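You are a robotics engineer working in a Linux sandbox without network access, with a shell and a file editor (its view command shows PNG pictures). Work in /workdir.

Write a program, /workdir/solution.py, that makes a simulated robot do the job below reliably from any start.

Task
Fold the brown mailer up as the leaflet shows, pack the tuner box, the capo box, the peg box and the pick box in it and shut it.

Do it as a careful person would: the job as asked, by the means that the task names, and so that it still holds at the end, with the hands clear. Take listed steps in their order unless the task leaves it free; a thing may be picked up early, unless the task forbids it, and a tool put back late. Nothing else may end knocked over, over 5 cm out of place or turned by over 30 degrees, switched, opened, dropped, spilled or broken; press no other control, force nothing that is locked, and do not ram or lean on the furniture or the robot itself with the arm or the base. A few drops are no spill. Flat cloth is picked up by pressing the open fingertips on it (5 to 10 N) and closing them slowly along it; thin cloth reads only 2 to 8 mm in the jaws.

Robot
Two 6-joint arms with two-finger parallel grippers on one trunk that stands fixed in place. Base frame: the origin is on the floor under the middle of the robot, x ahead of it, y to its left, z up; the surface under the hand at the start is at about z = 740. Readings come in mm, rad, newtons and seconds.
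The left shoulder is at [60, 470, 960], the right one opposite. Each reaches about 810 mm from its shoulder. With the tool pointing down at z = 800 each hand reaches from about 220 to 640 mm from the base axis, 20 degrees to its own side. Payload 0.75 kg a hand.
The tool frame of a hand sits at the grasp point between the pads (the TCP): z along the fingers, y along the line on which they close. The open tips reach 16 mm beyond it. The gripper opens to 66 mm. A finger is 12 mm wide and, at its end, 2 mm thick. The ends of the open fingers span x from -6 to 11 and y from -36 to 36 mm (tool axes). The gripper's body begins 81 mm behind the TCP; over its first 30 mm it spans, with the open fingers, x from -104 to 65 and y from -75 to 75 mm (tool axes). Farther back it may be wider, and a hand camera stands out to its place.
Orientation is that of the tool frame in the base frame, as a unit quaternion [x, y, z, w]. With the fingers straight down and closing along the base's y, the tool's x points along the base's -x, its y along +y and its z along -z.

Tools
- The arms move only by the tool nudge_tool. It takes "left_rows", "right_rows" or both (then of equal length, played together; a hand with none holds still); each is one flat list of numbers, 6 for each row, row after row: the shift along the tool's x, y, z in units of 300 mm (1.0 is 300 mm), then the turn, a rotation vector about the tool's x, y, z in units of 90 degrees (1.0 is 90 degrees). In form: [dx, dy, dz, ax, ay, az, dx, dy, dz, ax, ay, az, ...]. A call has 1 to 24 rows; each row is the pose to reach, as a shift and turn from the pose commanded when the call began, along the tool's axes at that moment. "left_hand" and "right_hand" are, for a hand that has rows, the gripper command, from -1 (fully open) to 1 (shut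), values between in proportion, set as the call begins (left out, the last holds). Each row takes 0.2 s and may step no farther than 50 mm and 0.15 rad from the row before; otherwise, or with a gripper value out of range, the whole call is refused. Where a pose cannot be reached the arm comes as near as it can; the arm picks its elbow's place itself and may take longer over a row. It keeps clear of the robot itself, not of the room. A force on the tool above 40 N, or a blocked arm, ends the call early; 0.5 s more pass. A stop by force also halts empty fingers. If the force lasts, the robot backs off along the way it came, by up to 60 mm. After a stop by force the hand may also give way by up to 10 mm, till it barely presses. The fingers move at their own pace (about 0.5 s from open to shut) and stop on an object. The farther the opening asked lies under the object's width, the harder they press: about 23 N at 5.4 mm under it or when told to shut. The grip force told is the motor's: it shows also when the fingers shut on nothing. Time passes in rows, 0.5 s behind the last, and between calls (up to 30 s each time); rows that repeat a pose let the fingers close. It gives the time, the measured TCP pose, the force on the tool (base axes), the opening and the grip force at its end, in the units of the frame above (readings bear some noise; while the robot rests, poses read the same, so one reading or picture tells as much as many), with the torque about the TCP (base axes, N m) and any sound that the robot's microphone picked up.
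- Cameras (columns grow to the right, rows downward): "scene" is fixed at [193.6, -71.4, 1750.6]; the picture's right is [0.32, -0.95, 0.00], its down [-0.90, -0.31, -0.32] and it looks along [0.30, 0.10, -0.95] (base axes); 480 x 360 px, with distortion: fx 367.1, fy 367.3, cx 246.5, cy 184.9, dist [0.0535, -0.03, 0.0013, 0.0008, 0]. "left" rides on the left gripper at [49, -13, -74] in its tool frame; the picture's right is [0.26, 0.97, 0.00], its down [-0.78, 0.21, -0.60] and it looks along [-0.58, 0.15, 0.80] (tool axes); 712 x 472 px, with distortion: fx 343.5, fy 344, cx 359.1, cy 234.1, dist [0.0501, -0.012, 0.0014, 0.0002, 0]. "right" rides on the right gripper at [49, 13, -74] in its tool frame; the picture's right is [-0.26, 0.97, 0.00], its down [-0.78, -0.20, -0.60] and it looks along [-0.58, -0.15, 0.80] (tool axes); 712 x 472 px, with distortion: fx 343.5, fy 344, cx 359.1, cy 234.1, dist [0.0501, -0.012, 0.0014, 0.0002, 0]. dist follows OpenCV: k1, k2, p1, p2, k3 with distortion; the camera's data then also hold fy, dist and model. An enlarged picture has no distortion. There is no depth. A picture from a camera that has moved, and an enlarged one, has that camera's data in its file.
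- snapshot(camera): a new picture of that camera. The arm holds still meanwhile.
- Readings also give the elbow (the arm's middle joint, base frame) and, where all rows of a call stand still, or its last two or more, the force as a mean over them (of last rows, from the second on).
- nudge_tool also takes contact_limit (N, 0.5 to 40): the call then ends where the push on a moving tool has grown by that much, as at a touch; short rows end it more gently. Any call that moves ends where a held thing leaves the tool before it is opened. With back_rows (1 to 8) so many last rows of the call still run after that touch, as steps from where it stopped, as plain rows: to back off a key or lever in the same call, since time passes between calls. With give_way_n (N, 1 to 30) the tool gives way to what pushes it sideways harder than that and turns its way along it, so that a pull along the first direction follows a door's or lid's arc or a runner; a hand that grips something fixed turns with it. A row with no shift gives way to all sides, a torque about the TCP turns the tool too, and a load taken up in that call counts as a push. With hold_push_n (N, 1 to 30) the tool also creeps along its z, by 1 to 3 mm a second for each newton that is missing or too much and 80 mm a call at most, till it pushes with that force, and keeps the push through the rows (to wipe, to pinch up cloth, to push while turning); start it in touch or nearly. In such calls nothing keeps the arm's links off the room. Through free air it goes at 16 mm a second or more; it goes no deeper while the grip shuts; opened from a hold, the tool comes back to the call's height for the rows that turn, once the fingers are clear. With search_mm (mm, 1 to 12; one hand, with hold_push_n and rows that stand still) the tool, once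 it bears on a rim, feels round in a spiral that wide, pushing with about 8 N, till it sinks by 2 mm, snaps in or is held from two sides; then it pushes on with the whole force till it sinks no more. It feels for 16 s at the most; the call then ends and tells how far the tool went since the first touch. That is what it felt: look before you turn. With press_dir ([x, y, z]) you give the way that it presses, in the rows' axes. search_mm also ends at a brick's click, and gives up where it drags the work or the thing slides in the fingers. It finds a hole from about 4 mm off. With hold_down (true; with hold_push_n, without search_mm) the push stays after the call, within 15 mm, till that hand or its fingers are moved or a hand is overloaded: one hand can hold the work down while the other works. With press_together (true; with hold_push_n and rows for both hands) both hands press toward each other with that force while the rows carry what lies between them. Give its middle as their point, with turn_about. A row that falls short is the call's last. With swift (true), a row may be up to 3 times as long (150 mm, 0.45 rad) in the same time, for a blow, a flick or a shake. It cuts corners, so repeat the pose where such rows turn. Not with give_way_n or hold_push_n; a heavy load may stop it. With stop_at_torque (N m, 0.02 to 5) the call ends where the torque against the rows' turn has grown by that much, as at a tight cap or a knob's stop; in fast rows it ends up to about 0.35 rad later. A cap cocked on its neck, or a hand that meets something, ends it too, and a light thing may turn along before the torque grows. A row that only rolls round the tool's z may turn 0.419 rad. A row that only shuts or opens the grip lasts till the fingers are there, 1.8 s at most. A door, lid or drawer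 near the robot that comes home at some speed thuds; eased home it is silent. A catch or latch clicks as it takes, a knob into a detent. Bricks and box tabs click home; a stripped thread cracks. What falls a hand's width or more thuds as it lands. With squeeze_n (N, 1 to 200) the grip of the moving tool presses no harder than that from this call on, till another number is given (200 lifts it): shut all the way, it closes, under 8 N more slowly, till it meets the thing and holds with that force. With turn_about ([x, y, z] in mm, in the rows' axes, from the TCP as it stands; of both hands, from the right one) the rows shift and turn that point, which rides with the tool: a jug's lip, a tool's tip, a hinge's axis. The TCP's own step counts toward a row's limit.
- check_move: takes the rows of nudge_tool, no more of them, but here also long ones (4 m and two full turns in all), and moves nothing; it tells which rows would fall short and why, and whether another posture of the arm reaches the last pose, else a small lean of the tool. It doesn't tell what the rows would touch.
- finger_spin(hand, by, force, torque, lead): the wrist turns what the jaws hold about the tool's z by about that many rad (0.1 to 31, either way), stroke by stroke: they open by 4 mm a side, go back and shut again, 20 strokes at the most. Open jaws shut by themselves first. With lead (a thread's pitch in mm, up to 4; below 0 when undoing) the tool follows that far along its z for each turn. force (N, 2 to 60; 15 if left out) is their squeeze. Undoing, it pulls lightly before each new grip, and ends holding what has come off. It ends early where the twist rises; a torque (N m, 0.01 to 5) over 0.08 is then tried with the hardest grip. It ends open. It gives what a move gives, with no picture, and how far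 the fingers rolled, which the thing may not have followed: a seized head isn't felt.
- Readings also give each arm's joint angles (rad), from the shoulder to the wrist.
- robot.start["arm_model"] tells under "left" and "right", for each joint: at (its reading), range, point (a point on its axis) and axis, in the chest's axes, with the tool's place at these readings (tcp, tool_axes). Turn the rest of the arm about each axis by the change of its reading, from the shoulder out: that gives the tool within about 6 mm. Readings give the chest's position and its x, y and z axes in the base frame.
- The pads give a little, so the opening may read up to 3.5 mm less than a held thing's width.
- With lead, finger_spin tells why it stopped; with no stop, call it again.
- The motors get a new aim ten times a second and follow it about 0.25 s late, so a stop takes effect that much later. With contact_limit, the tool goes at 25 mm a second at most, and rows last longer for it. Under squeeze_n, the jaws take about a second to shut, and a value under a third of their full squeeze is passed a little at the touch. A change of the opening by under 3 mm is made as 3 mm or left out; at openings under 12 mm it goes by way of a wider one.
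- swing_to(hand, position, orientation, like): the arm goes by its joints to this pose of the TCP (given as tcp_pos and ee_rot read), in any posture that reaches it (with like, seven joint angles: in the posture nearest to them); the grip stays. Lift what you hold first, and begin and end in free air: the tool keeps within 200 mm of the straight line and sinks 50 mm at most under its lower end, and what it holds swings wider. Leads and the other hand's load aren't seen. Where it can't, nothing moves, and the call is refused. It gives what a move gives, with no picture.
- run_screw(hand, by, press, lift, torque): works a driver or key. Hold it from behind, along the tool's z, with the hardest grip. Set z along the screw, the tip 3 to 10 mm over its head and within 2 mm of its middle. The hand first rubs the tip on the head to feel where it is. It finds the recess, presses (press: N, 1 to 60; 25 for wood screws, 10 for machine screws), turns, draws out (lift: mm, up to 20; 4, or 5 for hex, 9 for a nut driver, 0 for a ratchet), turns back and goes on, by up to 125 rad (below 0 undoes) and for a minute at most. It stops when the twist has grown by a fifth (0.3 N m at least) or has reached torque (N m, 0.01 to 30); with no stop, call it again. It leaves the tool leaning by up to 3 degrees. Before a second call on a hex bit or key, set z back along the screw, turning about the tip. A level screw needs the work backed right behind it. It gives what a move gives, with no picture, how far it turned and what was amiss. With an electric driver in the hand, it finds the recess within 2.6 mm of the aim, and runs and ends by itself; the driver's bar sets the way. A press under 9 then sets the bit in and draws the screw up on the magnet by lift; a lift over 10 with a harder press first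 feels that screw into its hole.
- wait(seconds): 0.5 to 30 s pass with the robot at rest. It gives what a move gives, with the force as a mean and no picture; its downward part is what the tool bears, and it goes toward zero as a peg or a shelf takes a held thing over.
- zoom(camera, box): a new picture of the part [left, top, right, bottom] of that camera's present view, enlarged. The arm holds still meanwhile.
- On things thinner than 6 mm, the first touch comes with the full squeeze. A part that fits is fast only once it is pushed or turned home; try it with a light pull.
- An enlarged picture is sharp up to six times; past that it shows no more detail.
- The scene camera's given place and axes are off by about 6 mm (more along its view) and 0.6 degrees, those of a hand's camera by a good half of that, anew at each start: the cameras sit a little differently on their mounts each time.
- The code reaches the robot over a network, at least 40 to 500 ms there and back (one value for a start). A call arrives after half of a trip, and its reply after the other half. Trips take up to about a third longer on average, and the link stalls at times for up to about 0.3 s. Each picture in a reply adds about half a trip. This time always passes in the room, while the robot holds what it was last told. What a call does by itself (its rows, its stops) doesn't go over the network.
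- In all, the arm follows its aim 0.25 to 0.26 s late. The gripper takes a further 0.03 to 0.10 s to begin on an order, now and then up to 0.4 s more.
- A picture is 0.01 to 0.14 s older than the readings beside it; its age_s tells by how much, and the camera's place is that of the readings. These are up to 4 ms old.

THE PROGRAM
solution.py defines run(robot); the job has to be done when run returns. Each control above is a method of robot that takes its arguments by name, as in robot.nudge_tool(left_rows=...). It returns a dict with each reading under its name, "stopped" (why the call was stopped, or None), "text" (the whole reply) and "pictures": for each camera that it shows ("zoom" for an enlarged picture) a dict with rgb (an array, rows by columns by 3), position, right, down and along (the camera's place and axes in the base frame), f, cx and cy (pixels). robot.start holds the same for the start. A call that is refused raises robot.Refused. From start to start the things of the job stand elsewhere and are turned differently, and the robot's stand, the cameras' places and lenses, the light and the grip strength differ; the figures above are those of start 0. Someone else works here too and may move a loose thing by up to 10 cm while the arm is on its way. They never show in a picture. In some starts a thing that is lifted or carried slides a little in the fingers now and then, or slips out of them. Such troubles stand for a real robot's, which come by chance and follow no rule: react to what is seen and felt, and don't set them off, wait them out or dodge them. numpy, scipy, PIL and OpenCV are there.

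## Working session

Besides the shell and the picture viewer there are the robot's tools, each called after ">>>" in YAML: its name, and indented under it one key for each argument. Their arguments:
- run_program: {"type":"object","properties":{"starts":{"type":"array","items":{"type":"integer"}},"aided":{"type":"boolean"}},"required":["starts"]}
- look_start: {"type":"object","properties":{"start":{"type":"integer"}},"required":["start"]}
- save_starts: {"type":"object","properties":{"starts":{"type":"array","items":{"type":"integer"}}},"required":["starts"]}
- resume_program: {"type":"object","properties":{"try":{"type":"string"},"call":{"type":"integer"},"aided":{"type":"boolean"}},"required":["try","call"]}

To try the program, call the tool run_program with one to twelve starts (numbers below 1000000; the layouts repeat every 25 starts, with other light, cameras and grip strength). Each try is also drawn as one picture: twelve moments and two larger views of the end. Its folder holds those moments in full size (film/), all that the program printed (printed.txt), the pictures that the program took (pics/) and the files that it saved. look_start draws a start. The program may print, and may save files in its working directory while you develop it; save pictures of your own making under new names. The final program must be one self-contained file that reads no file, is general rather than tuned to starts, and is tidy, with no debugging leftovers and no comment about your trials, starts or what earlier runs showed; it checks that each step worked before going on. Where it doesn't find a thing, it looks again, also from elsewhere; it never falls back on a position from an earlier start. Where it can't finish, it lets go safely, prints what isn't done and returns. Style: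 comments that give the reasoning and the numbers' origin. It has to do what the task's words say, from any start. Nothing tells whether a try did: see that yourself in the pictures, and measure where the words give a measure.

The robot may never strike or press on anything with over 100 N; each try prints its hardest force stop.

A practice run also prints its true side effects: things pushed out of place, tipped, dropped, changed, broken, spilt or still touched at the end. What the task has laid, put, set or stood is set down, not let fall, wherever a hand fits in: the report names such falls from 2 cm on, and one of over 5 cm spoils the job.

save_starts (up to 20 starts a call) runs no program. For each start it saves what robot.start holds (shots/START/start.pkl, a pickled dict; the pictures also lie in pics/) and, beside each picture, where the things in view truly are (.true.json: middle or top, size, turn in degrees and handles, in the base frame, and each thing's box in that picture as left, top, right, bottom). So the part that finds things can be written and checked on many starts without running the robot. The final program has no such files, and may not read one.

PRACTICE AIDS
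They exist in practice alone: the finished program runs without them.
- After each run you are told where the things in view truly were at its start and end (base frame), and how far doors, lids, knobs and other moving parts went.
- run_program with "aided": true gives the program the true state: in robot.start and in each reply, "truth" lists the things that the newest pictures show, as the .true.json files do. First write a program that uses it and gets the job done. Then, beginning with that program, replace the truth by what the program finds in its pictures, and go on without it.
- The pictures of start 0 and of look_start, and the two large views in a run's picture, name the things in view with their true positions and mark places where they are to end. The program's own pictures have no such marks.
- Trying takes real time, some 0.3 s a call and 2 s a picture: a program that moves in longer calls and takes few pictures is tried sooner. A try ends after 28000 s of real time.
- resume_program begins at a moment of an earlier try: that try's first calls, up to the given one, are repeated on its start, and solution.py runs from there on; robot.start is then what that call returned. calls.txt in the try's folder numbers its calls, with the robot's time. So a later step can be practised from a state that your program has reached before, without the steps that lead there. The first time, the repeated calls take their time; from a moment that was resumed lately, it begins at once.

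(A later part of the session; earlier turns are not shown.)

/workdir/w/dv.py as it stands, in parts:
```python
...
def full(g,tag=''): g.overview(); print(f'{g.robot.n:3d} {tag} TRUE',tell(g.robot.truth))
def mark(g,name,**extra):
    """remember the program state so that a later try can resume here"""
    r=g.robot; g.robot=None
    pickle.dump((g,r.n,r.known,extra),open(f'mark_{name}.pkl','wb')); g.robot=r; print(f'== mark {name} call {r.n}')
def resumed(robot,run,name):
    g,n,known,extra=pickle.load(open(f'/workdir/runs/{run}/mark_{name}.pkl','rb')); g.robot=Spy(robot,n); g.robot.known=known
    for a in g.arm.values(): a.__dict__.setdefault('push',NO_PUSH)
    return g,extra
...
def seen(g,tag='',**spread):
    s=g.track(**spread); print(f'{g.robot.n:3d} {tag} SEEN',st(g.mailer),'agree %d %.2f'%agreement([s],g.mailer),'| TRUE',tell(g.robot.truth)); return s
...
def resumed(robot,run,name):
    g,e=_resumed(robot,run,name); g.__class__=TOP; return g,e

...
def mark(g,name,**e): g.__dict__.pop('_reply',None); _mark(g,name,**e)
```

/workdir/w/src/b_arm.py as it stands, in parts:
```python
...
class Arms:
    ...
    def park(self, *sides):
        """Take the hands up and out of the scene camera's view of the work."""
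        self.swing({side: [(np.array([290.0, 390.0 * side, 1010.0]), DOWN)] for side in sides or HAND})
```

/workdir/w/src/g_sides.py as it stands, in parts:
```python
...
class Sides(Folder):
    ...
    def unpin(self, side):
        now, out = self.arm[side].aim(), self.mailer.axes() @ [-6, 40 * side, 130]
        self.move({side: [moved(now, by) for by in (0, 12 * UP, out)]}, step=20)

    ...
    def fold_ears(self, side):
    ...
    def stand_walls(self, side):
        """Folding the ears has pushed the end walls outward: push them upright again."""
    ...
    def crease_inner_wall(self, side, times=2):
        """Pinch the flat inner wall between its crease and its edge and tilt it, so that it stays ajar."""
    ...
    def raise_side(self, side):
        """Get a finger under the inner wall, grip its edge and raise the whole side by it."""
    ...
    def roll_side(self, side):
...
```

```bash
cd /workdir/w; cat src/g_sides.py dv.py col.py t1.py
```

```text
from f_fold import *
# --------------------------------------------------------------------------
# The ears and the rolled side walls.
# --------------------------------------------------------------------------
PIN = np.array([-14.0, 28.0, 0.0])
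ALONG = -3.0


def spot(panel, flat, **angles):
    """Where a point of the flat blank gets to at these fold angles, in the mailer's axes."""
    R, t = Mailer(angles).placed()[panel]
    return R @ flat + t - TABLE * UP


def side_folds(outer, rolled, tag='L'):
    top = rolled * (0.2 + rolled / 600)
    return {'outer' + tag: outer, 'top' + tag: top, 'inner' + tag: rolled - top}


def on_inner_wall(outer, rolled, r, depth=-CARD / 2):
    """A point on the outside of the left inner wall, r from its crease, and the way a finger pushes there."""
    flat, folds = np.array([ALONG, INNER_V + r, depth]), side_folds(outer, rolled)
    at = spot('innerL', flat, **folds)
    return at, spot('innerL', flat + UP, **folds) - at


class Sides(Folder):

    def pin(self, side):
        """Hold the mailer down on its floor, from above and clear of all walls."""
        R = leaning(17, 6, -V)
        way = [self.at(side, PIN + by, R, push=-f * UP)
               for by, f in (([-6, 40, 130], 0), (15 * UP, 0), (CARD * UP, 0), (CARD * UP, 9))]
        self.swing({side: way}, jaws={side: SHUT})
        self.move({side: way[1:]}, step=14)

    def unpin(self, side):
        now, out = self.arm[side].aim(), self.mailer.axes() @ [-6, 40 * side, 130]
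        self.move({side: [moved(now, by) for by in (0, 12 * UP, out)]}, step=20)

    def ear_way(self, side, wall):
        """The way in to an ear, its sweep, and the way out."""
        ear = wall + 'earL'
        if wall == 'front':
            u, jaws, leans = -WALL_U - 27, U, ((0, 47, -3), (150, 45, -5))
        else:
            u, jaws, leans = WALL_U + 30, -V, ((0, 45, -25), (60, 48, 10), (110, 42, 33), (150, 38, 38))
        angles, outs, backs = np.array(leans).T

        def pose(angle, gap=3, push=0):
            flat = np.array([u, EAR_V + 38, -CARD / 2 - gap])
            folds = {wall: self.mailer[wall], ear: angle}
            at = spot(ear, flat, **folds)
            R = leaning(np.interp(angle, angles, outs), np.interp(angle, angles, backs), jaws)
            return self.at(side, at, R, push=push * (spot(ear, flat + UP, **folds) - at))

        back = [pose(a) for a in (130, 110, 90, 72)]
        return ([withdrawn(pose(0, 25), 70), pose(0, 25)], [pose(a, push=1.5) for a in np.linspace(0, 156, 9)],
                back + [withdrawn(back[-1], 70)])

    def fold_ears(self, side):
        ways = {wall: self.ear_way(side, wall) for wall in ('front', 'back')}
        self.swing({side: [pose for way in ways.values() for part in way for pose in part]}, jaws={side: SHUT})
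        for wall, (way_in, sweep, way_out) in ways.items():
            self.move({side: way_in}, step=16, turn=0.1)
            self.note(side, 'at ear')
            self.move({side: sweep}, step=8)
            self.note(side, 'ear')
            self.robot.wait(seconds=6)
            self.mailer[wall + 'ear' + TAG[side]] = 89
            self.mailer[wall] = 70
            self.move({side: way_out}, step=14)

    def stand_walls(self, side):
        """Folding the ears has pushed the end walls outward: push them upright again."""
        ways = {}
        for wall, sign, R, v, r in (('back', 1, leaning(45, -25, -V), 108, 108), ('front', -1, leaning(47, -3, U), 76, 40)):
            flat = np.array([sign * (WALL_U + r), v, 0])
            far, near = (self.at(side, spot(wall, flat - gap * UP, **{wall: angle}), R, push=-f * sign * U)
                         for angle, gap, f in ((66, 24 - 4 * sign, 0), (92, 7 - sign, 2)))
            ways[wall] = [withdrawn(far, 80), far, near, far, withdrawn(far, 80)]
        self.swing({side: ways['back'] + ways['front']}, jaws={side: SHUT})
        for wall, way in ways.items():
            self.move({side: way[:2]}, step=16, turn=0.1)
            self.note(side, 'behind wall')
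            self.mailer[wall] = 90
            self.move({side: way[2:3]}, step=6)
            self.note(side, 'stood')
            self.mailer[wall] = 86
            self.move({side: way[3:]}, step=16)

    def crease_inner_wall(self, side, times=2):
        """Pinch the flat inner wall between its crease and its edge and tilt it, so that it stays ajar."""
        r, press = EDGE_V - INNER_V, -13 * UP

        def pose(tilt, width, push=press, z=0):
            return self.pinch_pose(side, np.array([ALONG, INNER_V - 5, CARD + z]), V, tilt, width, push, -1, 9)

        wide = r + 9
        way = [pose(-2.5, wide, NO_PUSH, z) for z in (80, 9, 0)] + [pose(-2.5, wide)]
        self.swing({side: way}, jaws={side: wide})
        self.move({side: way[1:]}, step=10)
        self.note(side, 'down')
        for _ in range(times):
            self.grip({side: r - 12}, squeeze_n=8.5)
            self.grip({side: r - 12})
            self.note(side, 'pinched')
            width = self.arm[side].width
            self.move({side: [pose(t, width, press - 3 * V) for t in (8, 18, 28)]}, turn=0.05)
            self.note(side, 'up')
            self.move({side: [pose(t, wide) for t in (12, -2.5)]}, jaws={side: wide})
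            self.note(side, 'level')
        self.move({side: [pose(-2.5, wide, NO_PUSH, z) for z in (0, 60)]}, step=15, jaws={side: OPEN})
        self.mailer.update(side_folds(0, 10, TAG[side]))

    def raise_side(self, side):
        """Get a finger under the inner wall, grip its edge and raise the whole side by it."""
        width, lean = 26, 47
        lower, R = finger(width + 2, 1), leaning(lean, 0, V)
        plant = [self.at(side, (ALONG, EDGE_V + v, z), R, lower, -f * UP) for v, z, f in ((20, 60, 0), (7, 9, 0), (7, 1.5, 0), (7, 1.5, 2))]

        def held(outer, rolled, push=NO_PUSH, short=0):
            return self.at(side, on_inner_wall(outer, rolled, 45 + short, 0)[0], leaning(min(90 - outer - rolled, lean), 0, V), push=push)

        folds = ((20, 26), (38, 26), (55, 26), (66, 26))
        self.swing({side: plant + [held(*f) for f in folds]}, jaws={side: width})
        self.move({side: plant[1:]})
        self.note(side, 'planted', lower)
        over, pinned = self.mailer.axes() @ V * side, self.arm[-side].aim()
        self.move({-side: [moved(pinned, by * over, pinned.push + f * over) for by, f in ((0, 5), (16, 5), (15, 0))]}, step=4)
        self.note(-side, 'dragged')
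        self.mailer['x'] += 16 * over[0]
        self.mailer['y'] += 16 * over[1]
        self.mailer.update(side_folds(6, 18, TAG[side]))
        self.move({side: [moved(plant[-1], 3 * UP, 2 * UP - over), self.at(side, on_inner_wall(6, 18, 43)[0], R, lower, UP - V)]}, step=6)
        self.note(side, 'under', lower)
        self.mailer.update(side_folds(8, 28, TAG[side]))
        self.grip({side: SHUT}, squeeze_n=200)
        self.note(side, 'gripped')
        for f in folds:
            self.mailer.update(side_folds(*f, TAG[side]))
            self.move({side: [held(*f, 2 * on_inner_wall(*f, 45)[1])]}, step=8)
            self.note(side, 'raised')
        self.robot.wait(seconds=3)
        self.mailer.update(side_folds(35, 15, TAG[side]))
        self.move({side: [held(50, 20), held(38, 16)]})
        self.grip({side: 30})
        self.move({side: [held(38, 16, short=50)]}, step=15)
        self.note(side, 'let go')

    def roll_side(self, side):
        def stage(outer, rolled, r, lean, gap, push=2.5):
            """The inner fingertip on the inner wall, the outer one `gap` off the outer wall."""
            at, normal = on_inner_wall(outer, rolled, r)
            width = min((OUTER_V + CARD / 2 + gap - at[1]) / cos(lean) - 2, 58)
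            return self.at(side, at, leaning(lean, 9, -V), finger(width + 2, 1), push * normal), width

        sweep = [(outer, rolled, 44, min(8 + outer / 5, 25), 99)
                 for outer, rolled in ((40, 22), (57, 26), (74, 28), (87, 32), (90, 46), (90, 62), (90, 80))]
        behind = self.at(side, (ALONG, 210, 45), leaning(13, 9, -V), finger(60, 1))
        self.swing({side: [withdrawn(behind, 70), behind] + [stage(*s)[0] for s in sweep] + [self.at(side, (ALONG, 90, 12), leaning(-4, 9, -V))]}, jaws={side: 58})
        self.move({side: [behind]}, step=14)
        self.note(side, 'behind', finger(60, 1))
        for s in sweep:
            self.mailer.update(side_folds(*s[:2], TAG[side]))
            self.move({side: [stage(*s)[0]]}, step=8)
            self.note(side, 'roll', finger(60, 1))
        for s in ((90, 95, 42, 25, 1), (90, 112, 41, 21, 0), (90, 130, 40, 16, 0), None, (90, 148, 41, 7, 0), (90, 163, 42, 1, 0)):
            if s is None:
                self.unpin(-side)
                self.park(-side)
                continue
            pose, width = stage(*s)
            self.mailer.update(side_folds(*s[:2], TAG[side]))
            self.move({side: [pose]}, step=5, jaws={side: width}, squeeze_n=200)
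            self.note(side, 'pinch', finger(width + 2, 1))
            if self.arm[side].pose()[0][2] > pose.p[2] + 8:
                raise Trouble('jam')
        self.mailer.update(side_folds(90, 180, TAG[side]))
        R = leaning(-1, 9, -V)
        self.move({side: [self.at(side, (ALONG, 90, 14), R)]}, step=4, jaws={side: SHUT})
        self.grip({side: SHUT})
        self.note(side, 'shut')
        self.grip({side: 40})
        self.note(side, 'opened')
        self.move({side: [self.at(side, (-15, 90, 100), leaning(0, 9, -V))]}, step=14)
        self.note(side, 'off')
"""development harness"""
import sys,os,pickle,time
sys.path.insert(0,'/workdir/w/src')
import glob,importlib
_last=sorted(os.path.basename(f)[:-3] for f in glob.glob('/workdir/w/src/?_*.py'))[-1]
globals().update({k:v for k,v in vars(importlib.import_module(_last)).items() if not k.startswith('__')})
np.set_printoptions(precision=1,suppress=True,linewidth=200)
SH={'front wall':'front','back wall':'back','lid':'lid','tuck flap':'flap','lid flap':'flap'}
for s,t in (('left','L'),('right','R')):
    SH.update({s+' outer wall':'outer'+t,s+' wall top':'top'+t,s+' inner wall':'inner'+t,s+' front ear':'frontear'+t,s+' back ear':'backear'+t,s+' lid wing':'wing'+t})
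def angles(T): return {SH.get(t['name'][13:],t['name'][13:]):t['now'] for t in T or [] if 'now' in t}
def true_pose(T):
    m=[t for t in T or [] if t['name']=='brown mailer']
    if not m: return None
    m=m[0]; yaw=(m['yaw']+180)%180-90
    return dict(x=m['centre'][0],y=m['centre'][1],yaw=yaw,z=m['centre'][2],tilt=m['tilt'])
ONLY=[]
def short(k): return k.replace('backear','bE').replace('frontear','fE').replace('inner','in').replace('outer','out')
def tell(T):
    p=true_pose(T)
    return ' '.join(f'{short(k)}={v:.0f}' for k,v in sorted(angles(T).items()) if abs(v)>0.9 and (not set(ONLY)-{'cmd'} or k in ONLY))+(f" @{p['x']:.0f},{p['y']:.0f},{p['yaw']:.0f}"+(f" z{p['z']:.0f} tilt{p['tilt']}" if p['tilt'] or p['z']>742 else '') if p else '')
class Spy:
    """wraps the robot: counts calls, keeps the last truth"""
    def __init__(s,r,n=0): s.r=r; s.start=r.start; s.Refused=r.Refused; s.n=n; s.truth=r.start.get('truth'); s.t=r.start.get('t',0); s.known={}; s.log=[]
    def __getattr__(s,k):
        if k.startswith('__'): raise AttributeError(k)
        f=getattr(s.r,k)
        def call(**kw):
            r=f(**kw); s.n+=1; s.t=r.get('t',s.t)
            if r.get('truth'): s.truth=r['truth']; s.known.update(angles(s.truth))
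            if r.get('stopped'): print('  !! call',s.n,'STOP',r['stopped'])
            odd=[l for l in r["text"].split("\n") if not l.startswith(("stops so far","stopped in",'t:','left_','right_','chest','scene','zoom','left:','right:','left joints','right joints'))]
            if odd and k not in('snapshot','zoom'): print('  !! call',s.n,' | '.join(odd)[:200])
            return r
        return call
def show(g,side,m,tag='',tip=(2.5,0,16.)):
    a=g.arm[side]; p,R=a.pose(); P,S,_=a.aim(); tip=np.array(tip)*[1,side,1]; A=m.axes()
    print(f"{g.robot.n:3d} {tag} {a.name[0]} tip",m.local(p+R@tip),'lag',A.T@(P+S@tip-p-R@tip),'F',np.round(A.T@a.force),'w',a.width,'sq',getattr(a,'squeeze',0),tell(g.robot.truth))
def full(g,tag=''): g.overview(); print(f'{g.robot.n:3d} {tag} TRUE',tell(g.robot.truth))
def mark(g,name,**extra):
    """remember the program state so that a later try can resume here"""
    r=g.robot; g.robot=None
    pickle.dump((g,r.n,r.known,extra),open(f'mark_{name}.pkl','wb')); g.robot=r; print(f'== mark {name} call {r.n}')
def resumed(robot,run,name):
    g,n,known,extra=pickle.load(open(f'/workdir/runs/{run}/mark_{name}.pkl','rb')); g.robot=Spy(robot,n); g.robot.known=known
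    for a in g.arm.values(): a.__dict__.setdefault('push',NO_PUSH)
    return g,extra
def drawn(sight,m,scale=1,wire=False):
    im=cv2.resize(sight.camera['rgb'],None,fx=scale,fy=scale,interpolation=cv2.INTER_CUBIC)[:,:,::-1].copy()
    b=Border(m,sight.camera); px,f,v=b.match(sight,3); good=f&(np.linalg.norm(px-b.pixels,axis=1)<1.5)
    for p,g_,v_ in zip(b.pixels,good,v):
        if abs(p).max()<5000: cv2.circle(im,tuple(int(x) for x in ((p+.5)*scale-.5)*8),8,(0,255,0) if g_ else (0,0,255) if v_ else (255,128,0),-1,cv2.LINE_AA,3)
    return im
def sheet(ims,cols,name='/workdir/w/a.png'):
    H=max(i.shape[0] for i in ims);W=max(i.shape[1] for i in ims); o=[]
    for i in ims: z=np.zeros((H,W,3),np.uint8); z[:i.shape[0],:i.shape[1]]=i; o.append(z)
    while len(o)%cols: o.append(np.zeros((H,W,3),np.uint8))
    cv2.imwrite(name,np.vstack([np.hstack(o[r:r+cols]) for r in range(0,len(o),cols)]))
def arr(c): return dict(c,**{k:np.array(c[k],float) for k in('position','right','down','along')})
def st(m): return ' '.join(f'{k}={v:.1f}' if k in POSE else f'{k}={v:.0f}' for k,v in m.items() if k in POSE or abs(v)>1)
def seen(g,tag='',**spread):
    s=g.track(**spread); print(f'{g.robot.n:3d} {tag} SEEN',st(g.mailer),'agree %d %.2f'%agreement([s],g.mailer),'| TRUE',tell(g.robot.truth)); return s
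def keep(g,name,s=None,m=None):
    s=s or g.mailer_view(); pickle.dump((s.camera,m or g.mailer,g.robot.truth),open(f'pic_{name}.pkl','wb')); return s
def verbose(): Folder.note=lambda g,side,tag='',tip=TIP: show(g,side,g.mailer,tag,tip)
verbose()

SHOTS=[]
def tipshot(g,side,tip=TIP,half=60,cam=None,tag=''):
    a=g.arm[side]; p,R=a.pose(); c=g.arm[cam or side]
    camera=c.camera(g.robot.r.start['pictures'].get(c.name) or g.hand_view(c.side).camera)
    x,y=project(camera,p+R@(tip*[1,side,1]))
    im=g.robot.zoom(camera=c.name,box=[int(x-half),int(y-half*.66),int(x+half),int(y+half*.66)])['pictures']['zoom']['rgb']
    im=cv2.resize((255*(im/255.)**.7).astype(np.uint8)[:,:,::-1],(480,318),interpolation=cv2.INTER_AREA)
    cv2.putText(im,f'{g.robot.n} {tag}',(3,14),0,0.5,(0,0,255),1); SHOTS.append(im); sheet(SHOTS,3)

def watch(g,side,eye,target,roll=0):
    """put a hand's camera at eye (mailer axes), looking at target"""
    a=g.arm[side]; E=g.mailer.point(eye); T=g.mailer.point(target); al=unit(T-E); r=unit(np.cross(al,UP)); view=np.column_stack([r,np.cross(al,r),al])@rot_z(roll)
    R=view@a.mount[1].T; return Pose(E-R@a.mount[0],R)
def peek(g,side,at,half=60,tag=''):
    c=g.arm[side]; S=g.robot.r.start['pictures']
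    if c.name not in S: S[c.name]=g.hand_view(side).camera
    x,y=project(c.camera(S[c.name]),g.mailer.point(at))
    im=g.robot.zoom(camera=c.name,box=[int(x-half),int(y-half*.66),int(x+half),int(y+half*.66)])['pictures']['zoom']['rgb']
    im=cv2.resize((255*(im/255.)**.7).astype(np.uint8)[:,:,::-1],(480,318),interpolation=cv2.INTER_AREA)
    cv2.putText(im,f'{g.robot.n} {tag}',(3,14),0,0.5,(0,0,255),1); SHOTS.append(im); sheet(SHOTS,3)
TOP=[c for c in list(globals().values()) if isinstance(c,type) and issubclass(c,Folder)][-1]
_resumed=resumed
def resumed(robot,run,name):
    g,e=_resumed(robot,run,name); g.__class__=TOP; return g,e

LOG=[]
def logging():
    send=Arms.send; take=Arms.take
    def t(self,reply): self._reply=reply; return take(self,reply)
    def f(self,paths,**o):
        r=send(self,paths,**o); R=self.__dict__.pop('_reply')
        if not r[1]:
            for s in paths:
                a=self.arm[s]; LOG.append((s,a.command,a.q,a.wanted,a.push,a.force,1000*np.array(R[a.name+'_ft_torque'])))
            pickle.dump(LOG,open('log.pkl','wb'))
        return r
    Arms.send=f; Arms.take=t
_mark=mark
def mark(g,name,**e): g.__dict__.pop('_reply',None); _mark(g,name,**e)
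"""dev only: clearances between hands, card, table and deck"""
from dv import *
from scipy.spatial import ConvexHull
import itertools
def box(x,y,z): return np.array(list(itertools.product(x,y,z)),float)
def hand_parts(w,side=1):
    P={}
    for s,n in ((1,'f+'),(-1,'f-')):
        pts=[]
        for back,yi,yo,x0,x1 in ((0,0,2.5,-4,9),(55,4.8,28,-22,27),(72,6.3,32,-28,32),(90,8,34,-28,32)):
            pts+=[(x,s*(w/2+y),16-back) for x in (x0,x1) for y in (yi,yo)]
        P[n]=np.array(pts)
    P['bar']=box((-24,24),(-77,77),(-106,-76))
    P['cam']=box((20,66),(-13*side-16,-13*side+16),(-100,-66))
    P['dummy']=np.vstack([box((-104,-55),(-24,24),(-150,-95)),box((-25,),(-24,24),(-160,-120))])
    P['motor']=box((-32,32),(-38,38),(-225,-106))
    return P
def dense(v,step=5):
    h=ConvexHull(v); out=[]
    for a,b,c in v[h.simplices]:
        n=int(max(np.linalg.norm(a-b),np.linalg.norm(a-c),np.linalg.norm(b-c))/step)+1
        i,j=np.mgrid[:n+1,:n+1].reshape(2,-1); k=i+j<=n
        out.append(a+np.outer(i[k]/n,b-a)+np.outer(j[k]/n,c-a))
    return np.unique(np.round(np.vstack(out),1),axis=0)
_c={}
def parts(w,side):
    key=(round(w),side)
    if key not in _c: _c[key]={n:(v,np.unique(np.round(ConvexHull(v).equations,5),axis=0),dense(v,7)) for n,v in hand_parts(key[0],side).items()}
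    return _c[key]
def panel_points():
    out={}
    for n,(_,_,_,o) in PANELS.items():
        o=np.array(o,np.float32); lo,hi=o.min(0),o.max(0)
        G=[p for p in np.mgrid[lo[0]:hi[0]:4.,lo[1]:hi[1]:4.].reshape(2,-1).T if cv2.pointPolygonTest(o,tuple(map(float,p)),False)>0]
        for a,b in zip(o,np.roll(o,-1,0)): G+=list(np.linspace(a,b,int(np.linalg.norm(a-b)/2)+2))
        G=np.array(G); out[n]=np.c_[G,np.zeros(len(G))]
    return out
PP=panel_points()
def sdf(eq,pts): return (pts@eq[:,:3].T+eq[:,3]).max(1)
def clear(m,poses,widths,g=None,limit=12,tipfree=0):
    """list of (gap, hand part, thing) under limit"""
    out=[]; pl=m.placed() if m is not None else {}
    for side,pose in poses.items():
        p,R=pose[:2]; t=TAG[side]
        for n,(v,eq,d) in parts(widths[side],side).items():
            W=d@R.T+p; far=d[:,2]<16-tipfree
            for pn,(Rp,tp) in pl.items():
                loc=(PP[pn]@Rp.T+tp-p)@R
                if tipfree and n[0]=='f': loc=loc[loc[:,2]<16-tipfree]
                if len(loc): out.append((sdf(eq,loc).min()-1.5,t+n,pn))
            out.append((W[far,2].min()-TABLE,t+n,'table'))
            out.append((np.maximum(W[:,0]-176,W[:,2]-834).min(),t+n,'deck'))
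            if side==LEFT and RIGHT in poses:
                p2,R2=poses[RIGHT][:2]
                for n2,(v2,eq2,d2) in parts(widths[RIGHT],RIGHT).items(): out.append((sdf(eq2,(W-p2)@R2).min(),t+n,'R'+n2))
        if g is not None:
            q=g.arm[side].joints_for(pose)
            if q is None: out.append((-99,t,'REACH'))
            elif abs(q[4])<0.3: out.append((0,t,'wrist-singular'))
            elif q[2]<0.45: out.append((0,t,'stretched'))
    return sorted(o for o in out if o[0]<limit)
def fmt(c,n=7): return ' '.join(f'{a}/{b}:{d:.0f}' for d,a,b in c[:n])
def faces(m,poses,widths):
    F=[]
    for pn,(R,t) in m.placed().items():
        o=np.array(PANELS[pn][3]); F.append((np.c_[o,np.zeros(len(o))]@R.T+t,(90,140,190)))
    for side,pose in poses.items():
        p,R=pose[:2]
        for n,(v,eq,d) in parts(widths[side],side).items():
            W=v@R.T+p
            for s in ConvexHull(v).simplices: F.append((W[s],(200,120,90) if side==LEFT else (110,190,110)))
    F.append((np.array([[176,-300,834],[176,300,834],[120,300,834],[120,-300,834.]]),(120,120,120)))
    return F
def render(m,poses,widths,az=-60,el=30,scale=.9,size=(420,340),tag=''):
    d=-np.array([cos(el)*cos(az),cos(el)*sin(az),sin(el)]); r=unit(np.cross(d,UP)); dn=np.cross(d,r); c=m.point([20,0,70])
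    W,H=size; im=np.full((H,W,3),235,np.uint8); zb=np.full((H,W),1e9); yy,xx=np.mgrid[:H,:W]
    for P,col in faces(m,poses,widths):
        q=np.c_[(P-c)@r*scale+W/2,(P-c)@dn*scale+H/2,(P-c)@d]
        n=np.sum(np.cross(q,np.roll(q,-1,0)),0)
        if abs(n[2])<1e-3: continue
        k=np.zeros((H,W),np.uint8); cv2.fillPoly(k,[np.round(q[:,:2]*8).astype(np.int32)],1,8,3)
        e=np.zeros((H,W),np.uint8)
        if len(P)>3: cv2.polylines(e,[np.round(q[:,:2]*8).astype(np.int32)],True,1,1,8,3)
        z=np.clip(q[0,2]-(n[0]*(xx-q[0,0])+n[1]*(yy-q[0,1]))/n[2],q[:,2].min(),q[:,2].max()); k=((k|e)>0)&(z<zb)
        N=unit(np.sum(np.cross(P,np.roll(P,-1,0)),0)); sh=.55+.45*abs(N@unit([.3,.5,.8]))
        im[k]=np.array(col)*sh; im[k&(e>0)]=30; zb[k]=z[k]
    cv2.putText(im,tag,(3,14),0,.5,(0,0,255),1); return im
def wire(im,camera,pose,w,side,scale=1):
    p,R=pose[:2]
    for n,(v,eq,d) in parts(w,side).items():
        px=(project(camera,v@R.T+p)*scale).astype(np.int32); cv2.polylines(im,[cv2.convexHull(px)],True,(0,255,0),1)
    return im

class DryRobot:
    n=0; truth=None; known={}
def dry(g,limit=8,ignore=(),tipfree=14):
    """make g move without a robot, printing clearances"""
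    g.robot=DryRobot(); g.ignore=set(ignore); g.frames=[]
    def play(self,paths,jaws=None,**o):
        for s,w in (jaws or {}).items(): self.arm[s].width=w
        n=max(map(len,paths.values())); worst={}; q4=9
        for k in sorted(set(range(0,n,2))|{n-1}):
            for s,p in paths.items(): self.arm[s].q=self.arm[s].wanted=p[min(k,len(p)-1)][0]; self.arm[s].push=p[-1][1]
            for d,a,b in clear(self.mailer,{s:self.arm[s].pose() for s in HAND},{s:self.arm[s].width for s in HAND},None,limit,tipfree):
                if b not in self.ignore and d<worst.get((a,b),(99,))[0]: worst[a,b]=(d,k)
        jump=max(np.abs(np.diff([q for q,_ in p],axis=0)).max() if len(p)>1 else 0 for p in paths.values())
        q4=min(abs(q[4]) for p in paths.values() for q,_ in p); q2=min(q[2] for p in paths.values() for q,_ in p)
        w=sorted((d,k,a,b) for (a,b),(d,k) in worst.items())
        import inspect; f=[f for f in inspect.stack() if f.function not in('play','move','swing','grip','tilt','park','tj')][0]
        print(f'{f.function}:{f.lineno} n={n}',' '.join(f'{a}/{b}:{d:.0f}@{k}' for d,k,a,b in w[:6]),('JUMP%.2f'%jump if jump>.25 else ''),('q4=%.2f'%q4 if q4<.3 else ''),('q2=%.2f'%q2 if q2<.55 else ''))
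    Arms.play=play
    for a in g.arm.values(): a.in_step=True
    Folder.note=lambda g,side,tag='',tip=TIP: g.frames.append((tag,Mailer(g.mailer),{s:g.arm[s].pose() for s in HAND},{s:g.arm[s].width for s in HAND}))
    return g
def load(run,name):
    g=pickle.load(open(f'/workdir/runs/{run}/mark_{name}.pkl','rb'))[0]
    g.__class__=TOP; Folder.track=lambda g,**k:None; Folder.overview=lambda g:None; DryRobot.wait=lambda s,**k:None
    return g
def film(g,cols=3,pick=None,**k): sheet([render(m,p,w,tag=t,**k) for t,m,p,w in g.frames if not pick or t in pick],cols)
from col import *
g=dry(load('044_start12','stood'),ignore=('floor','table'),tipfree=12,limit=9); g.mailer.update(front=68,back=68,lid=0,frontearL=89,frontearR=89,backearL=89,backearR=89)
g.stand_walls(LEFT)
print('--')
g=dry(load("039_start12","front"),ignore=("floor",),tipfree=12,limit=9); g.mailer['front']=70; print(st(g.mailer)); g.overfold_front(); 
grip=Arms.grip
def gr(self,jaws,**k):
    grip(self,jaws,**k)
    for s in jaws: self.arm[s].width=max(self.arm[s].width,2.2)
Arms.grip=gr; mv=Arms.move
def m2(self,w,**k):
    mv(self,w,**k)
    for s in k.get('jaws',{}): self.arm[s].width=max(self.arm[s].width,2.2)
Arms.move=m2
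g.ignore={'floor'}; g.frames=[]
g.fold_back()
```

```bash
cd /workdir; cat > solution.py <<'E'
import sys
sys.path.insert(0,'/workdir/w')
from col import *
def run(robot):
    g,_=resumed(robot,'048_start12','walls')
    for s in (LEFT,RIGHT):
        g.pin(-s); g.fold_ears(s); g.park(s); g.unpin(-s); g.park(-s)
        seen(g,front=8,back=8)
    mark(g,'ears')
    g.pin(RIGHT); g.crease_inner_wall(LEFT); full(g); mark(g,'creased')
    g.stand_walls(LEFT); full(g); mark(g,'stood')
    g.raise_side(LEFT); full(g); mark(g,'raised')
    g.roll_side(LEFT); full(g); mark(g,'rolled')
E
```

```text
(no output)
```

>>> resume_program:
  try: "runs/048_start12"
  call: 134
  aided: true

```text
start 12: the program crashed; ended at 686 s after 96 calls; force stops 1, the hardest at 40 N; side effects: starter box left side is still touched; starter box left inner is still touched; picture: runs/049_start12/film.png
truly, at the start (base frame, mm): brown mailer middle [364.0, 46.0, 741.0], turned -64.0 degrees; tuner box middle [396.0, 298.0, 750.0], turned -52.0 degrees; brown mailer inside top [368.0, 48.0, 743.0], turned -64.0 degrees; capo box middle [679.0, 251.0, 749.0], turned -105.0 degrees; peg box middle [641.0, -289.0, 750.0], turned -62.0 degrees; pick box middle [402.0, -353.0, 749.0], turned -76.0 degrees; brown mailer right front ear middle [339.0, -92.0, 741.0], turned to -0.0 degrees (shut 90.0, open 0.0); brown mailer right inner wall middle [444.0, -120.0, 741.0], turned to 0.0 degrees (shut 90.0, open 0.0); brown mailer right wall top middle [431.0, -92.0, 741.0], turned to 0.0 degrees (shut 90.0, open 0.0); brown mailer right outer wall middle [417.0, -64.0, 741.0], turned to -0.0 degrees (shut 90.0, open 0.0); brown mailer right back ear middle [488.0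, -21.0, 741.0], turned to 0.0 degrees (shut 90.0, open 0.0); brown mailer left outer wall middle [311.0, 156.0, 741.0], turned to -0.0 degrees (shut 90.0, open 0.0); brown mailer left wall top middle [297.0, 185.0, 741.0], turned to 0.0 degrees (shut 90.0, open 0.0); brown mailer front wall middle [289.0, 10.0, 741.0], turned to 0.0 degrees (shut 90.0, open 0.0); brown mailer left back ear middle [389.0, 185.0, 741.0], turned to 0.0 degrees (shut 90.0, open 0.0); brown mailer left front ear middle [240.0, 114.0, 741.0], turned to -0.0 degrees (shut 90.0, open 0.0)
truly, at the end (base frame, mm): brown mailer middle [370.0, 29.0, 741.0], turned -96.0 degrees; tuner box middle [398.0, 303.0, 750.0], turned -59.0 degrees; brown mailer inside top [374.0, 29.0, 743.0], turned -96.0 degrees; capo box middle [679.0, 251.0, 749.0], turned -105.0 degrees; peg box middle [641.0, -289.0, 750.0], turned -62.0 degrees; pick box middle [402.0, -353.0, 749.0], turned -76.0 degrees; brown mailer left front ear middle [341.0, 122.0, 773.0], turned to 91.0 degrees (shut 90.0, open 0.0); brown mailer left inner wall middle [377.0, 101.0, 784.0], turned to 110.6 degrees (shut 90.0, open 0.0); brown mailer left wall top middle [379.0, 121.0, 802.0], turned to 27.6 degrees (shut 90.0, open 0.0); brown mailer left outer wall middle [379.0, 122.0, 770.0], turned to 89.3 degrees (shut 90.0, open 0.0); brown mailer left back ear middle [420.0, 115.0, 775.0], turned to 89.2 degrees (shut 90.0, open 0.0); brown mailer front wall middle [308.0, 35.0, 769.0], turned to 77.6 degrees (shut 90.0, open 0.0); brown mailer back wall middle [435.0, 23.0, 768.0], turned to 70.4 degrees (shut 90.0, open 0.0); brown mailer left lid wing middle [473.0, 123.0, 847.0], turned to -0.7 degrees (shut 90.0, open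 0.0); brown mailer lid middle [463.0, 20.0, 846.0], turned to -0.5 degrees (shut 90.0, open 0.0); brown mailer right front ear middle [324.0, -54.0, 773.0], turned to 96.2 degrees (shut 90.0, open 0.0)
truly, parts that move: brown mailer right front ear turns from 90 (shut) to 0 (open) degrees: -0 at the start, -19.5 to 163.6 on the way, 96.2 at the end; brown mailer right inner wall turns from 90 (shut) to 0 (open) degrees: 0 at the start, -0.1 to 0 on the way, -0.1 at the end; brown mailer right wall top turns from 90 (shut) to 0 (open) degrees: 0 at the start, 0 to 0.2 on the way, -0 at the end; brown mailer right outer wall turns from 90 (shut) to 0 (open) degrees: -0 at the start, -0 to 1.2 on the way, 0.7 at the end; brown mailer right back ear turns from 90 (shut) to 0 (open) degrees: 0 at the start, -24.5 to 154.8 on the way, 91.1 at the end; brown mailer left outer wall turns from 90 (shut) to 0 (open) degrees: -0 at the start, -0.2 to 93.1 on the way, 89.3 at the end; brown mailer left wall top turns from 90 (shut) to 0 (open) degrees: 0 at the start, -0.4 to 30.1 on the way, 27.6 at the end; brown mailer front wall turns from 90 (shut) to 0 (open) degrees: 0 at the start, 0 to 143.3 on the way, 77.6 at the end
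R=96 inL=11 @367,28,-6
213  TRUE back=69 bEL=87 bER=91 front=78 fEL=91 fER=96 inL=11 @367,28,-6
== mark raised call 213
216 behind l tip [ -3.3 210.5  44.1] lag [ 0.3 -0.5  0.9] F [-1.  0. -1.] w 57.5 sq 0.1 back=69 bEL=87 bER=91 front=78 fEL=91 fER=96 inL=11 @367,28,-6
217 roll l tip [ -3.5 144.5  87.4] lag [-0.1  5.4 -2.5] F [ 2. -1. -2.] w 57.5 sq 0.0 back=69 bER=91 front=78 fEL=91 fER=96 inL=17 outL=56 topL=4 @367,28,-6
218 roll l tip [ -4.  128.1 100.7] lag [ 1.   6.2 -1.9] F [ 1. -2. -1.] w 57.5 sq 0.0 back=69 bER=91 front=78 fEL=91 fER=96 inL=18 outL=62 topL=4 @367,28,-6
219 roll l tip [ -5.   98.8 106.5] lag [ 2.   3.6 -0.3] F [-3.  3. -2.] w 57.5 sq 0.1 back=69 bEL=87 bER=91 front=78 fEL=91 fER=96 inL=19 outL=76 topL=6 @367,28,-6
220 roll l tip [ -5.5  72.8 103.9] lag [2.5 2.9 0.4] F [-1.  3. -0.] w 57.4 sq 0.1 back=69 bEL=91 bER=91 front=78 fEL=91 fER=96 inL=20 outL=91 topL=6 @367,28,-6
221 roll l tip [-6.3 59.8 96. ] lag [3.3 1.4 0.6] F [-4.  4.  1.] w 57.5 sq 0.1 back=69 bEL=97 bER=91 front=78 fEL=102 fER=96 inL=28 outL=93 topL=12 @367,28,-6
222 roll l tip [-7.6 50.6 85.8] lag [4.6 2.4 1. ] F [-3.  2.  2.] w 57.8 sq 0.3 back=69 bEL=98 bER=91 front=78 fEL=104 fER=96 inL=36 outL=93 topL=23 @367,28,-6
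223 roll l tip [-7.9 45.6 71.4] lag [4.9 1.7 2.2] F [-1.  1.  2.] w 57.5 sq 0.1 back=69 bEL=98 bER=91 front=78 fEL=102 fER=96 inL=52 outL=93 topL=29 @367,28,-6
224 pinch l tip [-6.9 47.2 58.9] lag [3.9 0.4 3. ] F [-2.  2.  1.] w 50.8 sq 0.1 back=69 bEL=95 bER=91 front=78 fEL=95 fER=96 inL=72 outL=91 topL=30 @367,28,-6
225 pinch l tip [-4.9 52.2 46.5] lag [ 1.9 -2.   3. ] F [-1.  0.  2.] w 46.1 sq 0.2 back=69 bEL=93 bER=91 front=78 fEL=91 fER=96 inL=92 outL=90 topL=30 @367,28,-6
226 pinch l tip [-3.9 55.6 39.3] lag [ 0.9  0.7 -1.4] F [ 0. -1.  4.] w 38.8 sq 2.0 back=69 bEL=89 bER=91 front=78 fEL=91 fER=96 inL=106 outL=89 topL=27 @367,28,-6
230 pinch l tip [-1.7 60.8 35.9] lag [-1.3  3.4 -8.6] F [-4.  3. 12.] w 32.6 sq 13.7 back=70 bEL=89 front=78 fEL=91 fER=96 inL=111 outL=89 topL=28 @370,29,-6
Traceback (most recent call last):
  File "solution.py", line 13, in run
    g.roll_side(LEFT); full(g); mark(g,'rolled')
    ~~~~~~~~~~~^^^^^^
  File "/workdir/w/src/g_sides.py", line 178, in roll_side
    raise Trouble('jam')
a_geom.Trouble: jam
```

```bash
cd /workdir; head -60 runs/049_start12/printed.txt | cut -c1-220; ls runs/049_start12 runs/049_start12/film
```

```text
139 at ear l tip [-84.2 128.2  26.5] lag [ 0.2 -0.2 -0.2] F [ 0.  1. -2.] w 0.0 sq 16.4 back=86 bER=-11 front=84 fEL=-6 fER=-6 @359,16,2
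140 ear l tip [-43.2  57.4  27.6] lag [ 5.1 -0.3  2.3] F [-1.  3. -0.] w 0.0 sq 16.2 back=86 bEL=-11 bER=-11 front=75 fEL=154 fER=-6 @359,16,2
143 at ear l tip [ 82.4 127.6  30.3] lag [ 1.9  0.4 -1. ] F [-3.  1.  1.] w 0.0 sq 16.6 back=86 bEL=-11 bER=-11 front=75 fER=-6 @359,16,2
145 ear l tip [40.3 58.2 33.5] lag [-1.9 -1.1 -0.5] F [-2.  2.  1.] w 0.0 sq 16.6 back=70 bEL=147 front=75 fEL=91 fER=-6 @359,16,2
153  SEEN x=355.7 y=22.0 yaw=2.4 front=65 back=69 frontearL=89 backearL=89 agree 345 0.85 | TRUE bEL=88 fEL=91 fER=-6 wingR=-1 @359,17,2
159 at ear r tip [ -93.7 -128.5   13.1] lag [2.8 0.5 1.6] F [-1. -0. -0.] w 0.0 sq 16.9 back=70 bEL=88 front=75 fEL=91 fER=-6 @360,17,2
160 ear r tip [-51.7 -56.8  32.1] lag [ 2.5 -0.3  2.1] F [ 3.  2. -2.] w 0.0 sq 16.3 back=70 bEL=88 bER=-11 front=72 fEL=91 fER=164 @360,17,2
163 at ear r tip [  90.9 -127.3   22.3] lag [-0.  -0.7 -2. ] F [ 2. -0.  1.] w 0.0 sq 16.4 back=70 bEL=88 bER=-11 front=72 fEL=91 wingR=-1 @360,17,2
165 ear r tip [ 49.6 -57.6  37.5] lag [-1.9  0.5 -1. ] F [-2. -2.  2.] w 0.0 sq 16.2 back=66 bEL=88 bER=154 front=72 fEL=91 fER=96 wingR=-1 @360,17,2
173  SEEN x=356.4 y=21.0 yaw=2.5 front=66 back=65 frontearL=89 backearL=89 frontearR=89 backearR=89 agree 379 0.85 | TRUE bEL=87 fEL=91 fER=96 wingR=-1 @361,16,2
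== mark ears call 173
179 down l tip [ -4.8 184.8   2.6] lag [ 1.8 -0.2 -1. ] F [-4.  3. 23.] w 62.9 sq 0.1 back=66 bEL=87 bER=91 front=72 fEL=91 fER=96 @361,16,2
181 pinched l tip [ -4.5 184.    2.7] lag [ 1.5  0.6 -1.1] F [-2.  0. 21.] w 60.6 sq 7.2 back=66 bEL=87 bER=91 front=72 fEL=91 fER=96 @361,16,2
182 up l tip [ -4.6 177.6  16.7] lag [1.6 2.  1. ] F [-3. 11. 21.] w 55.3 sq 7.1 back=66 bEL=87 bER=91 front=72 fEL=91 fER=96 inL=26 topL=4 @361,16,2
183 level l tip [ -5.  185.1   2.7] lag [ 2.  -0.5 -1.1] F [ 0. -0. 23.] w 63.3 sq 0.0 back=66 bEL=87 bER=91 front=72 fEL=91 fER=96 inL=7 @361,16,2
185 pinched l tip [ -5.  185.4   2.7] lag [ 2.  -0.8 -1.1] F [-1. -0. 21.] w 62.7 sq 7.0 back=66 bEL=87 bER=91 front=72 fEL=91 fER=96 inL=7 @361,16,2
186 up l tip [ -4.9 178.   16.6] lag [1.9 2.6 1.6] F [-2. 10. 21.] w 54.5 sq 6.9 back=66 bEL=87 bER=91 front=72 fEL=91 fER=96 inL=32 topL=2 @361,16,2
187 level l tip [ -4.7 185.8   2.7] lag [ 1.7 -1.2 -1.1] F [-2.  1. 22.] w 63.1 sq 0.1 back=66 bEL=87 bER=91 front=72 fEL=91 fER=96 inL=11 @361,16,2
189  TRUE back=66 bEL=87 bER=91 front=72 fEL=91 fER=96 inL=11 @361,16,2
== mark creased call 189
192 behind wall l tip [116.  107.4  93.5] lag [ 1.7  0.6 -1.5] F [-2.  1.  0.] w 0.0 sq 16.6 back=66 bEL=87 bER=91 front=72 fEL=91 fER=96 @370,10,-7
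193 stood l tip [ 49.5 106.1 105.3] lag [8.2 1.9 4.3] F [ 1. -0. -2.] w 0.0 sq 16.6 back=66 bEL=87 bER=91 front=72 fEL=91 fER=96 @370,10,-7
195 behind wall l tip [-98.8  76.5  25.7] lag [ 1.5 -0.5  0.9] F [-3.  2.  0.] w 0.0 sq 15.7 back=66 bEL=87 bER=91 front=72 fEL=91 fER=96 @370,10,-7
196 stood l tip [-56.   76.9  40.8] lag [-6.1 -0.9  1. ] F [-0.  1. -1.] w 0.0 sq 16.4 back=66 bEL=87 bER=91 front=77 fEL=91 fER=96 @370,10,-7
198  TRUE back=66 bEL=87 bER=91 front=78 fEL=91 fER=96 @370,10,-7
== mark stood call 198
201 planted l tip [ -5.1 218.7   1.2] lag [ 2.1 -0.4  0.3] F [-4.  4. 10.] w 24.6 sq 0.1 back=66 bER=91 front=78 fEL=91 fER=96 inL=11 @370,10,-7
202 dragged r tip [-17.8 -10.2   3. ] lag [ 3.8 -2.8 -0. ] F [-1.  1. 10.] w 0.0 sq 16.4 back=69 bER=91 front=78 fEL=91 fER=96 inL=11 @368,28,-8
203 under l tip [ -3.6 193.6  24.7] lag [0.6 2.8 0. ] F [ 0.  0. -2.] w 26.0 sq 0.3 back=69 bER=91 front=78 fEL=91 fER=96 inL=16 outL=8 topL=4 @368,28,-8
204 gripped l tip [ -5.  183.   35.2] lag [ 2.   3.9 -0.2] F [-2. -1. -1.] w 2.9 sq 20.9 back=69 bER=91 front=78 fEL=91 fER=96 inL=24 outL=8 topL=8 @367,28,-8
205 raised l tip [ -7.5 175.3  56.4] lag [ 4.5  8.8 -0. ] F [-1. -4. -6.] w 2.7 sq 20.8 back=69 bER=91 front=78 fEL=91 fER=96 inL=15 outL=26 topL=4 @367,29,-7
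206 raised l tip [-10.3 155.5  79.1] lag [7.3 7.2 2.6] F [-0. -2. -6.] w 3.1 sq 20.3 back=69 bEL=87 bER=91 front=78 fEL=91 fER=96 inL=16 outL=43 topL=4 @367,28,-7
207 raised l tip [-11.5 128.8  96.3] lag [8.5 7.4 2.2] F [-6.  4. -6.] w 3.4 sq 20.8 back=69 bEL=87 bER=91 front=78 fEL=91 fER=96 inL=15 outL=61 topL=3 @369,28,-8 z742 tilt1
208 raised l tip [-11.9 110.1 103. ] lag [8.9 6.8 1.9] F [-7.  7. -6.] w 3.4 sq 21.6 back=69 bEL=87 bER=91 front=78 fEL=91 fER=96 inL=15 outL=72 outR=1 topL=3 @370,26,-9 z743 tilt1
212 let go l tip [ -1.8 197.4 117.1] lag [-1.2  1.7  0.8] F [ 3. -1. -2.] w 29.5 sq 0.0 back=69 bEL=87 bER=91 front=78 fEL=91 fER=96 inL=11 @367,28,-6
213  TRUE back=69 bEL=87 bER=91 front=78 fEL=91 fER=96 inL=11 @367,28,-6
== mark raised call 213
216 behind l tip [ -3.3 210.5  44.1] lag [ 0.3 -0.5  0.9] F [-1.  0. -1.] w 57.5 sq 0.1 back=69 bEL=87 bER=91 front=78 fEL=91 fER=96 inL=11 @367,28,-6
217 roll l tip [ -3.5 144.5  87.4] lag [-0.1  5.4 -2.5] F [ 2. -1. -2.] w 57.5 sq 0.0 back=69 bER=91 front=78 fEL=91 fER=96 inL=17 outL=56 topL=4 @367,28,-6
218 roll l tip [ -4.  128.1 100.7] lag [ 1.   6.2 -1.9] F [ 1. -2. -1.] w 57.5 sq 0.0 back=69 bER=91 front=78 fEL=91 fER=96 inL=18 outL=62 topL=4 @367,28,-6
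219 roll l tip [ -5.   98.8 106.5] lag [ 2.   3.6 -0.3] F [-3.  3. -2.] w 57.5 sq 0.1 back=69 bEL=87 bER=91 front=78 fEL=91 fER=96 inL=19 outL=76 topL=6 @367,28,-6
220 roll l tip [ -5.5  72.8 103.9] lag [2.5 2.9 0.4] F [-1.  3. -0.] w 57.4 sq 0.1 back=69 bEL=91 bER=91 front=78 fEL=91 fER=96 inL=20 outL=91 topL=6 @367,28,-6
221 roll l tip [-6.3 59.8 96. ] lag [3.3 1.4 0.6] F [-4.  4.  1.] w 57.5 sq 0.1 back=69 bEL=97 bER=91 front=78 fEL=102 fER=96 inL=28 outL=93 topL=12 @367,28,-6
222 roll l tip [-7.6 50.6 85.8] lag [4.6 2.4 1. ] F [-3.  2.  2.] w 57.8 sq 0.3 back=69 bEL=98 bER=91 front=78 fEL=104 fER=96 inL=36 outL=93 topL=23 @367,28,-6
223 roll l tip [-7.9 45.6 71.4] lag [4.9 1.7 2.2] F [-1.  1.  2.] w 57.5 sq 0.1 back=69 bEL=98 bER=91 front=78 fEL=102 fER=96 inL=52 outL=93 topL=29 @367,28,-6
224 pinch l tip [-6.9 47.2 58.9] lag [3.9 0.4 3. ] F [-2.  2.  1.] w 50.8 sq 0.1 back=69 bEL=95 bER=91 front=78 fEL=95 fER=96 inL=72 outL=91 topL=30 @367,28,-6
225 pinch l tip [-4.9 52.2 46.5] lag [ 1.9 -2.   3. ] F [-1.  0.  2.] w 46.1 sq 0.2 back=69 bEL=93 bER=91 front=78 fEL=91 fER=96 inL=92 outL=90 topL=30 @367,28,-6
226 pinch l tip [-3.9 55.6 39.3] lag [ 0.9  0.7 -1.4] F [ 0. -1.  4.] w 38.8 sq 2.0 back=69 bEL=89 bER=91 front=78 fEL=91 fER=96 inL=106 outL=89 topL=27 @367,28,-6
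230 pinch l tip [-1.7 60.8 35.9] lag [-1.3  3.4 -8.6] F [-4.  3. 12.] w 32.6 sq 13.7 back=70 bEL=89 front=78 fEL=91 fER=96 inL=111 outL=89 topL=28 @370,29,-6
Traceback (most recent call last):
  File "solution.py", line 13, in run
    g.roll_side(LEFT); full(g); mark(g,'rolled')
    ~~~~~~~~~~~^^^^^^
  File "/workdir/w/src/g_sides.py", line 178, in roll_side
    raise Trouble('jam')
a_geom.Trouble: jam
runs/049_start12:
calls.txt
film
film.png
mark_creased.pkl
mark_ears.pkl
mark_raised.pkl
mark_stood.pkl
pics
printed.txt
solution.py

runs/049_start12/film:
00_150s.png
01_179s.png
02_202s.png
03_244s.png
04_292s.png
05_325s.png
06_377s.png
07_420s.png
08_496s.png
09_574s.png
10_637s.png
11_686s.png
```

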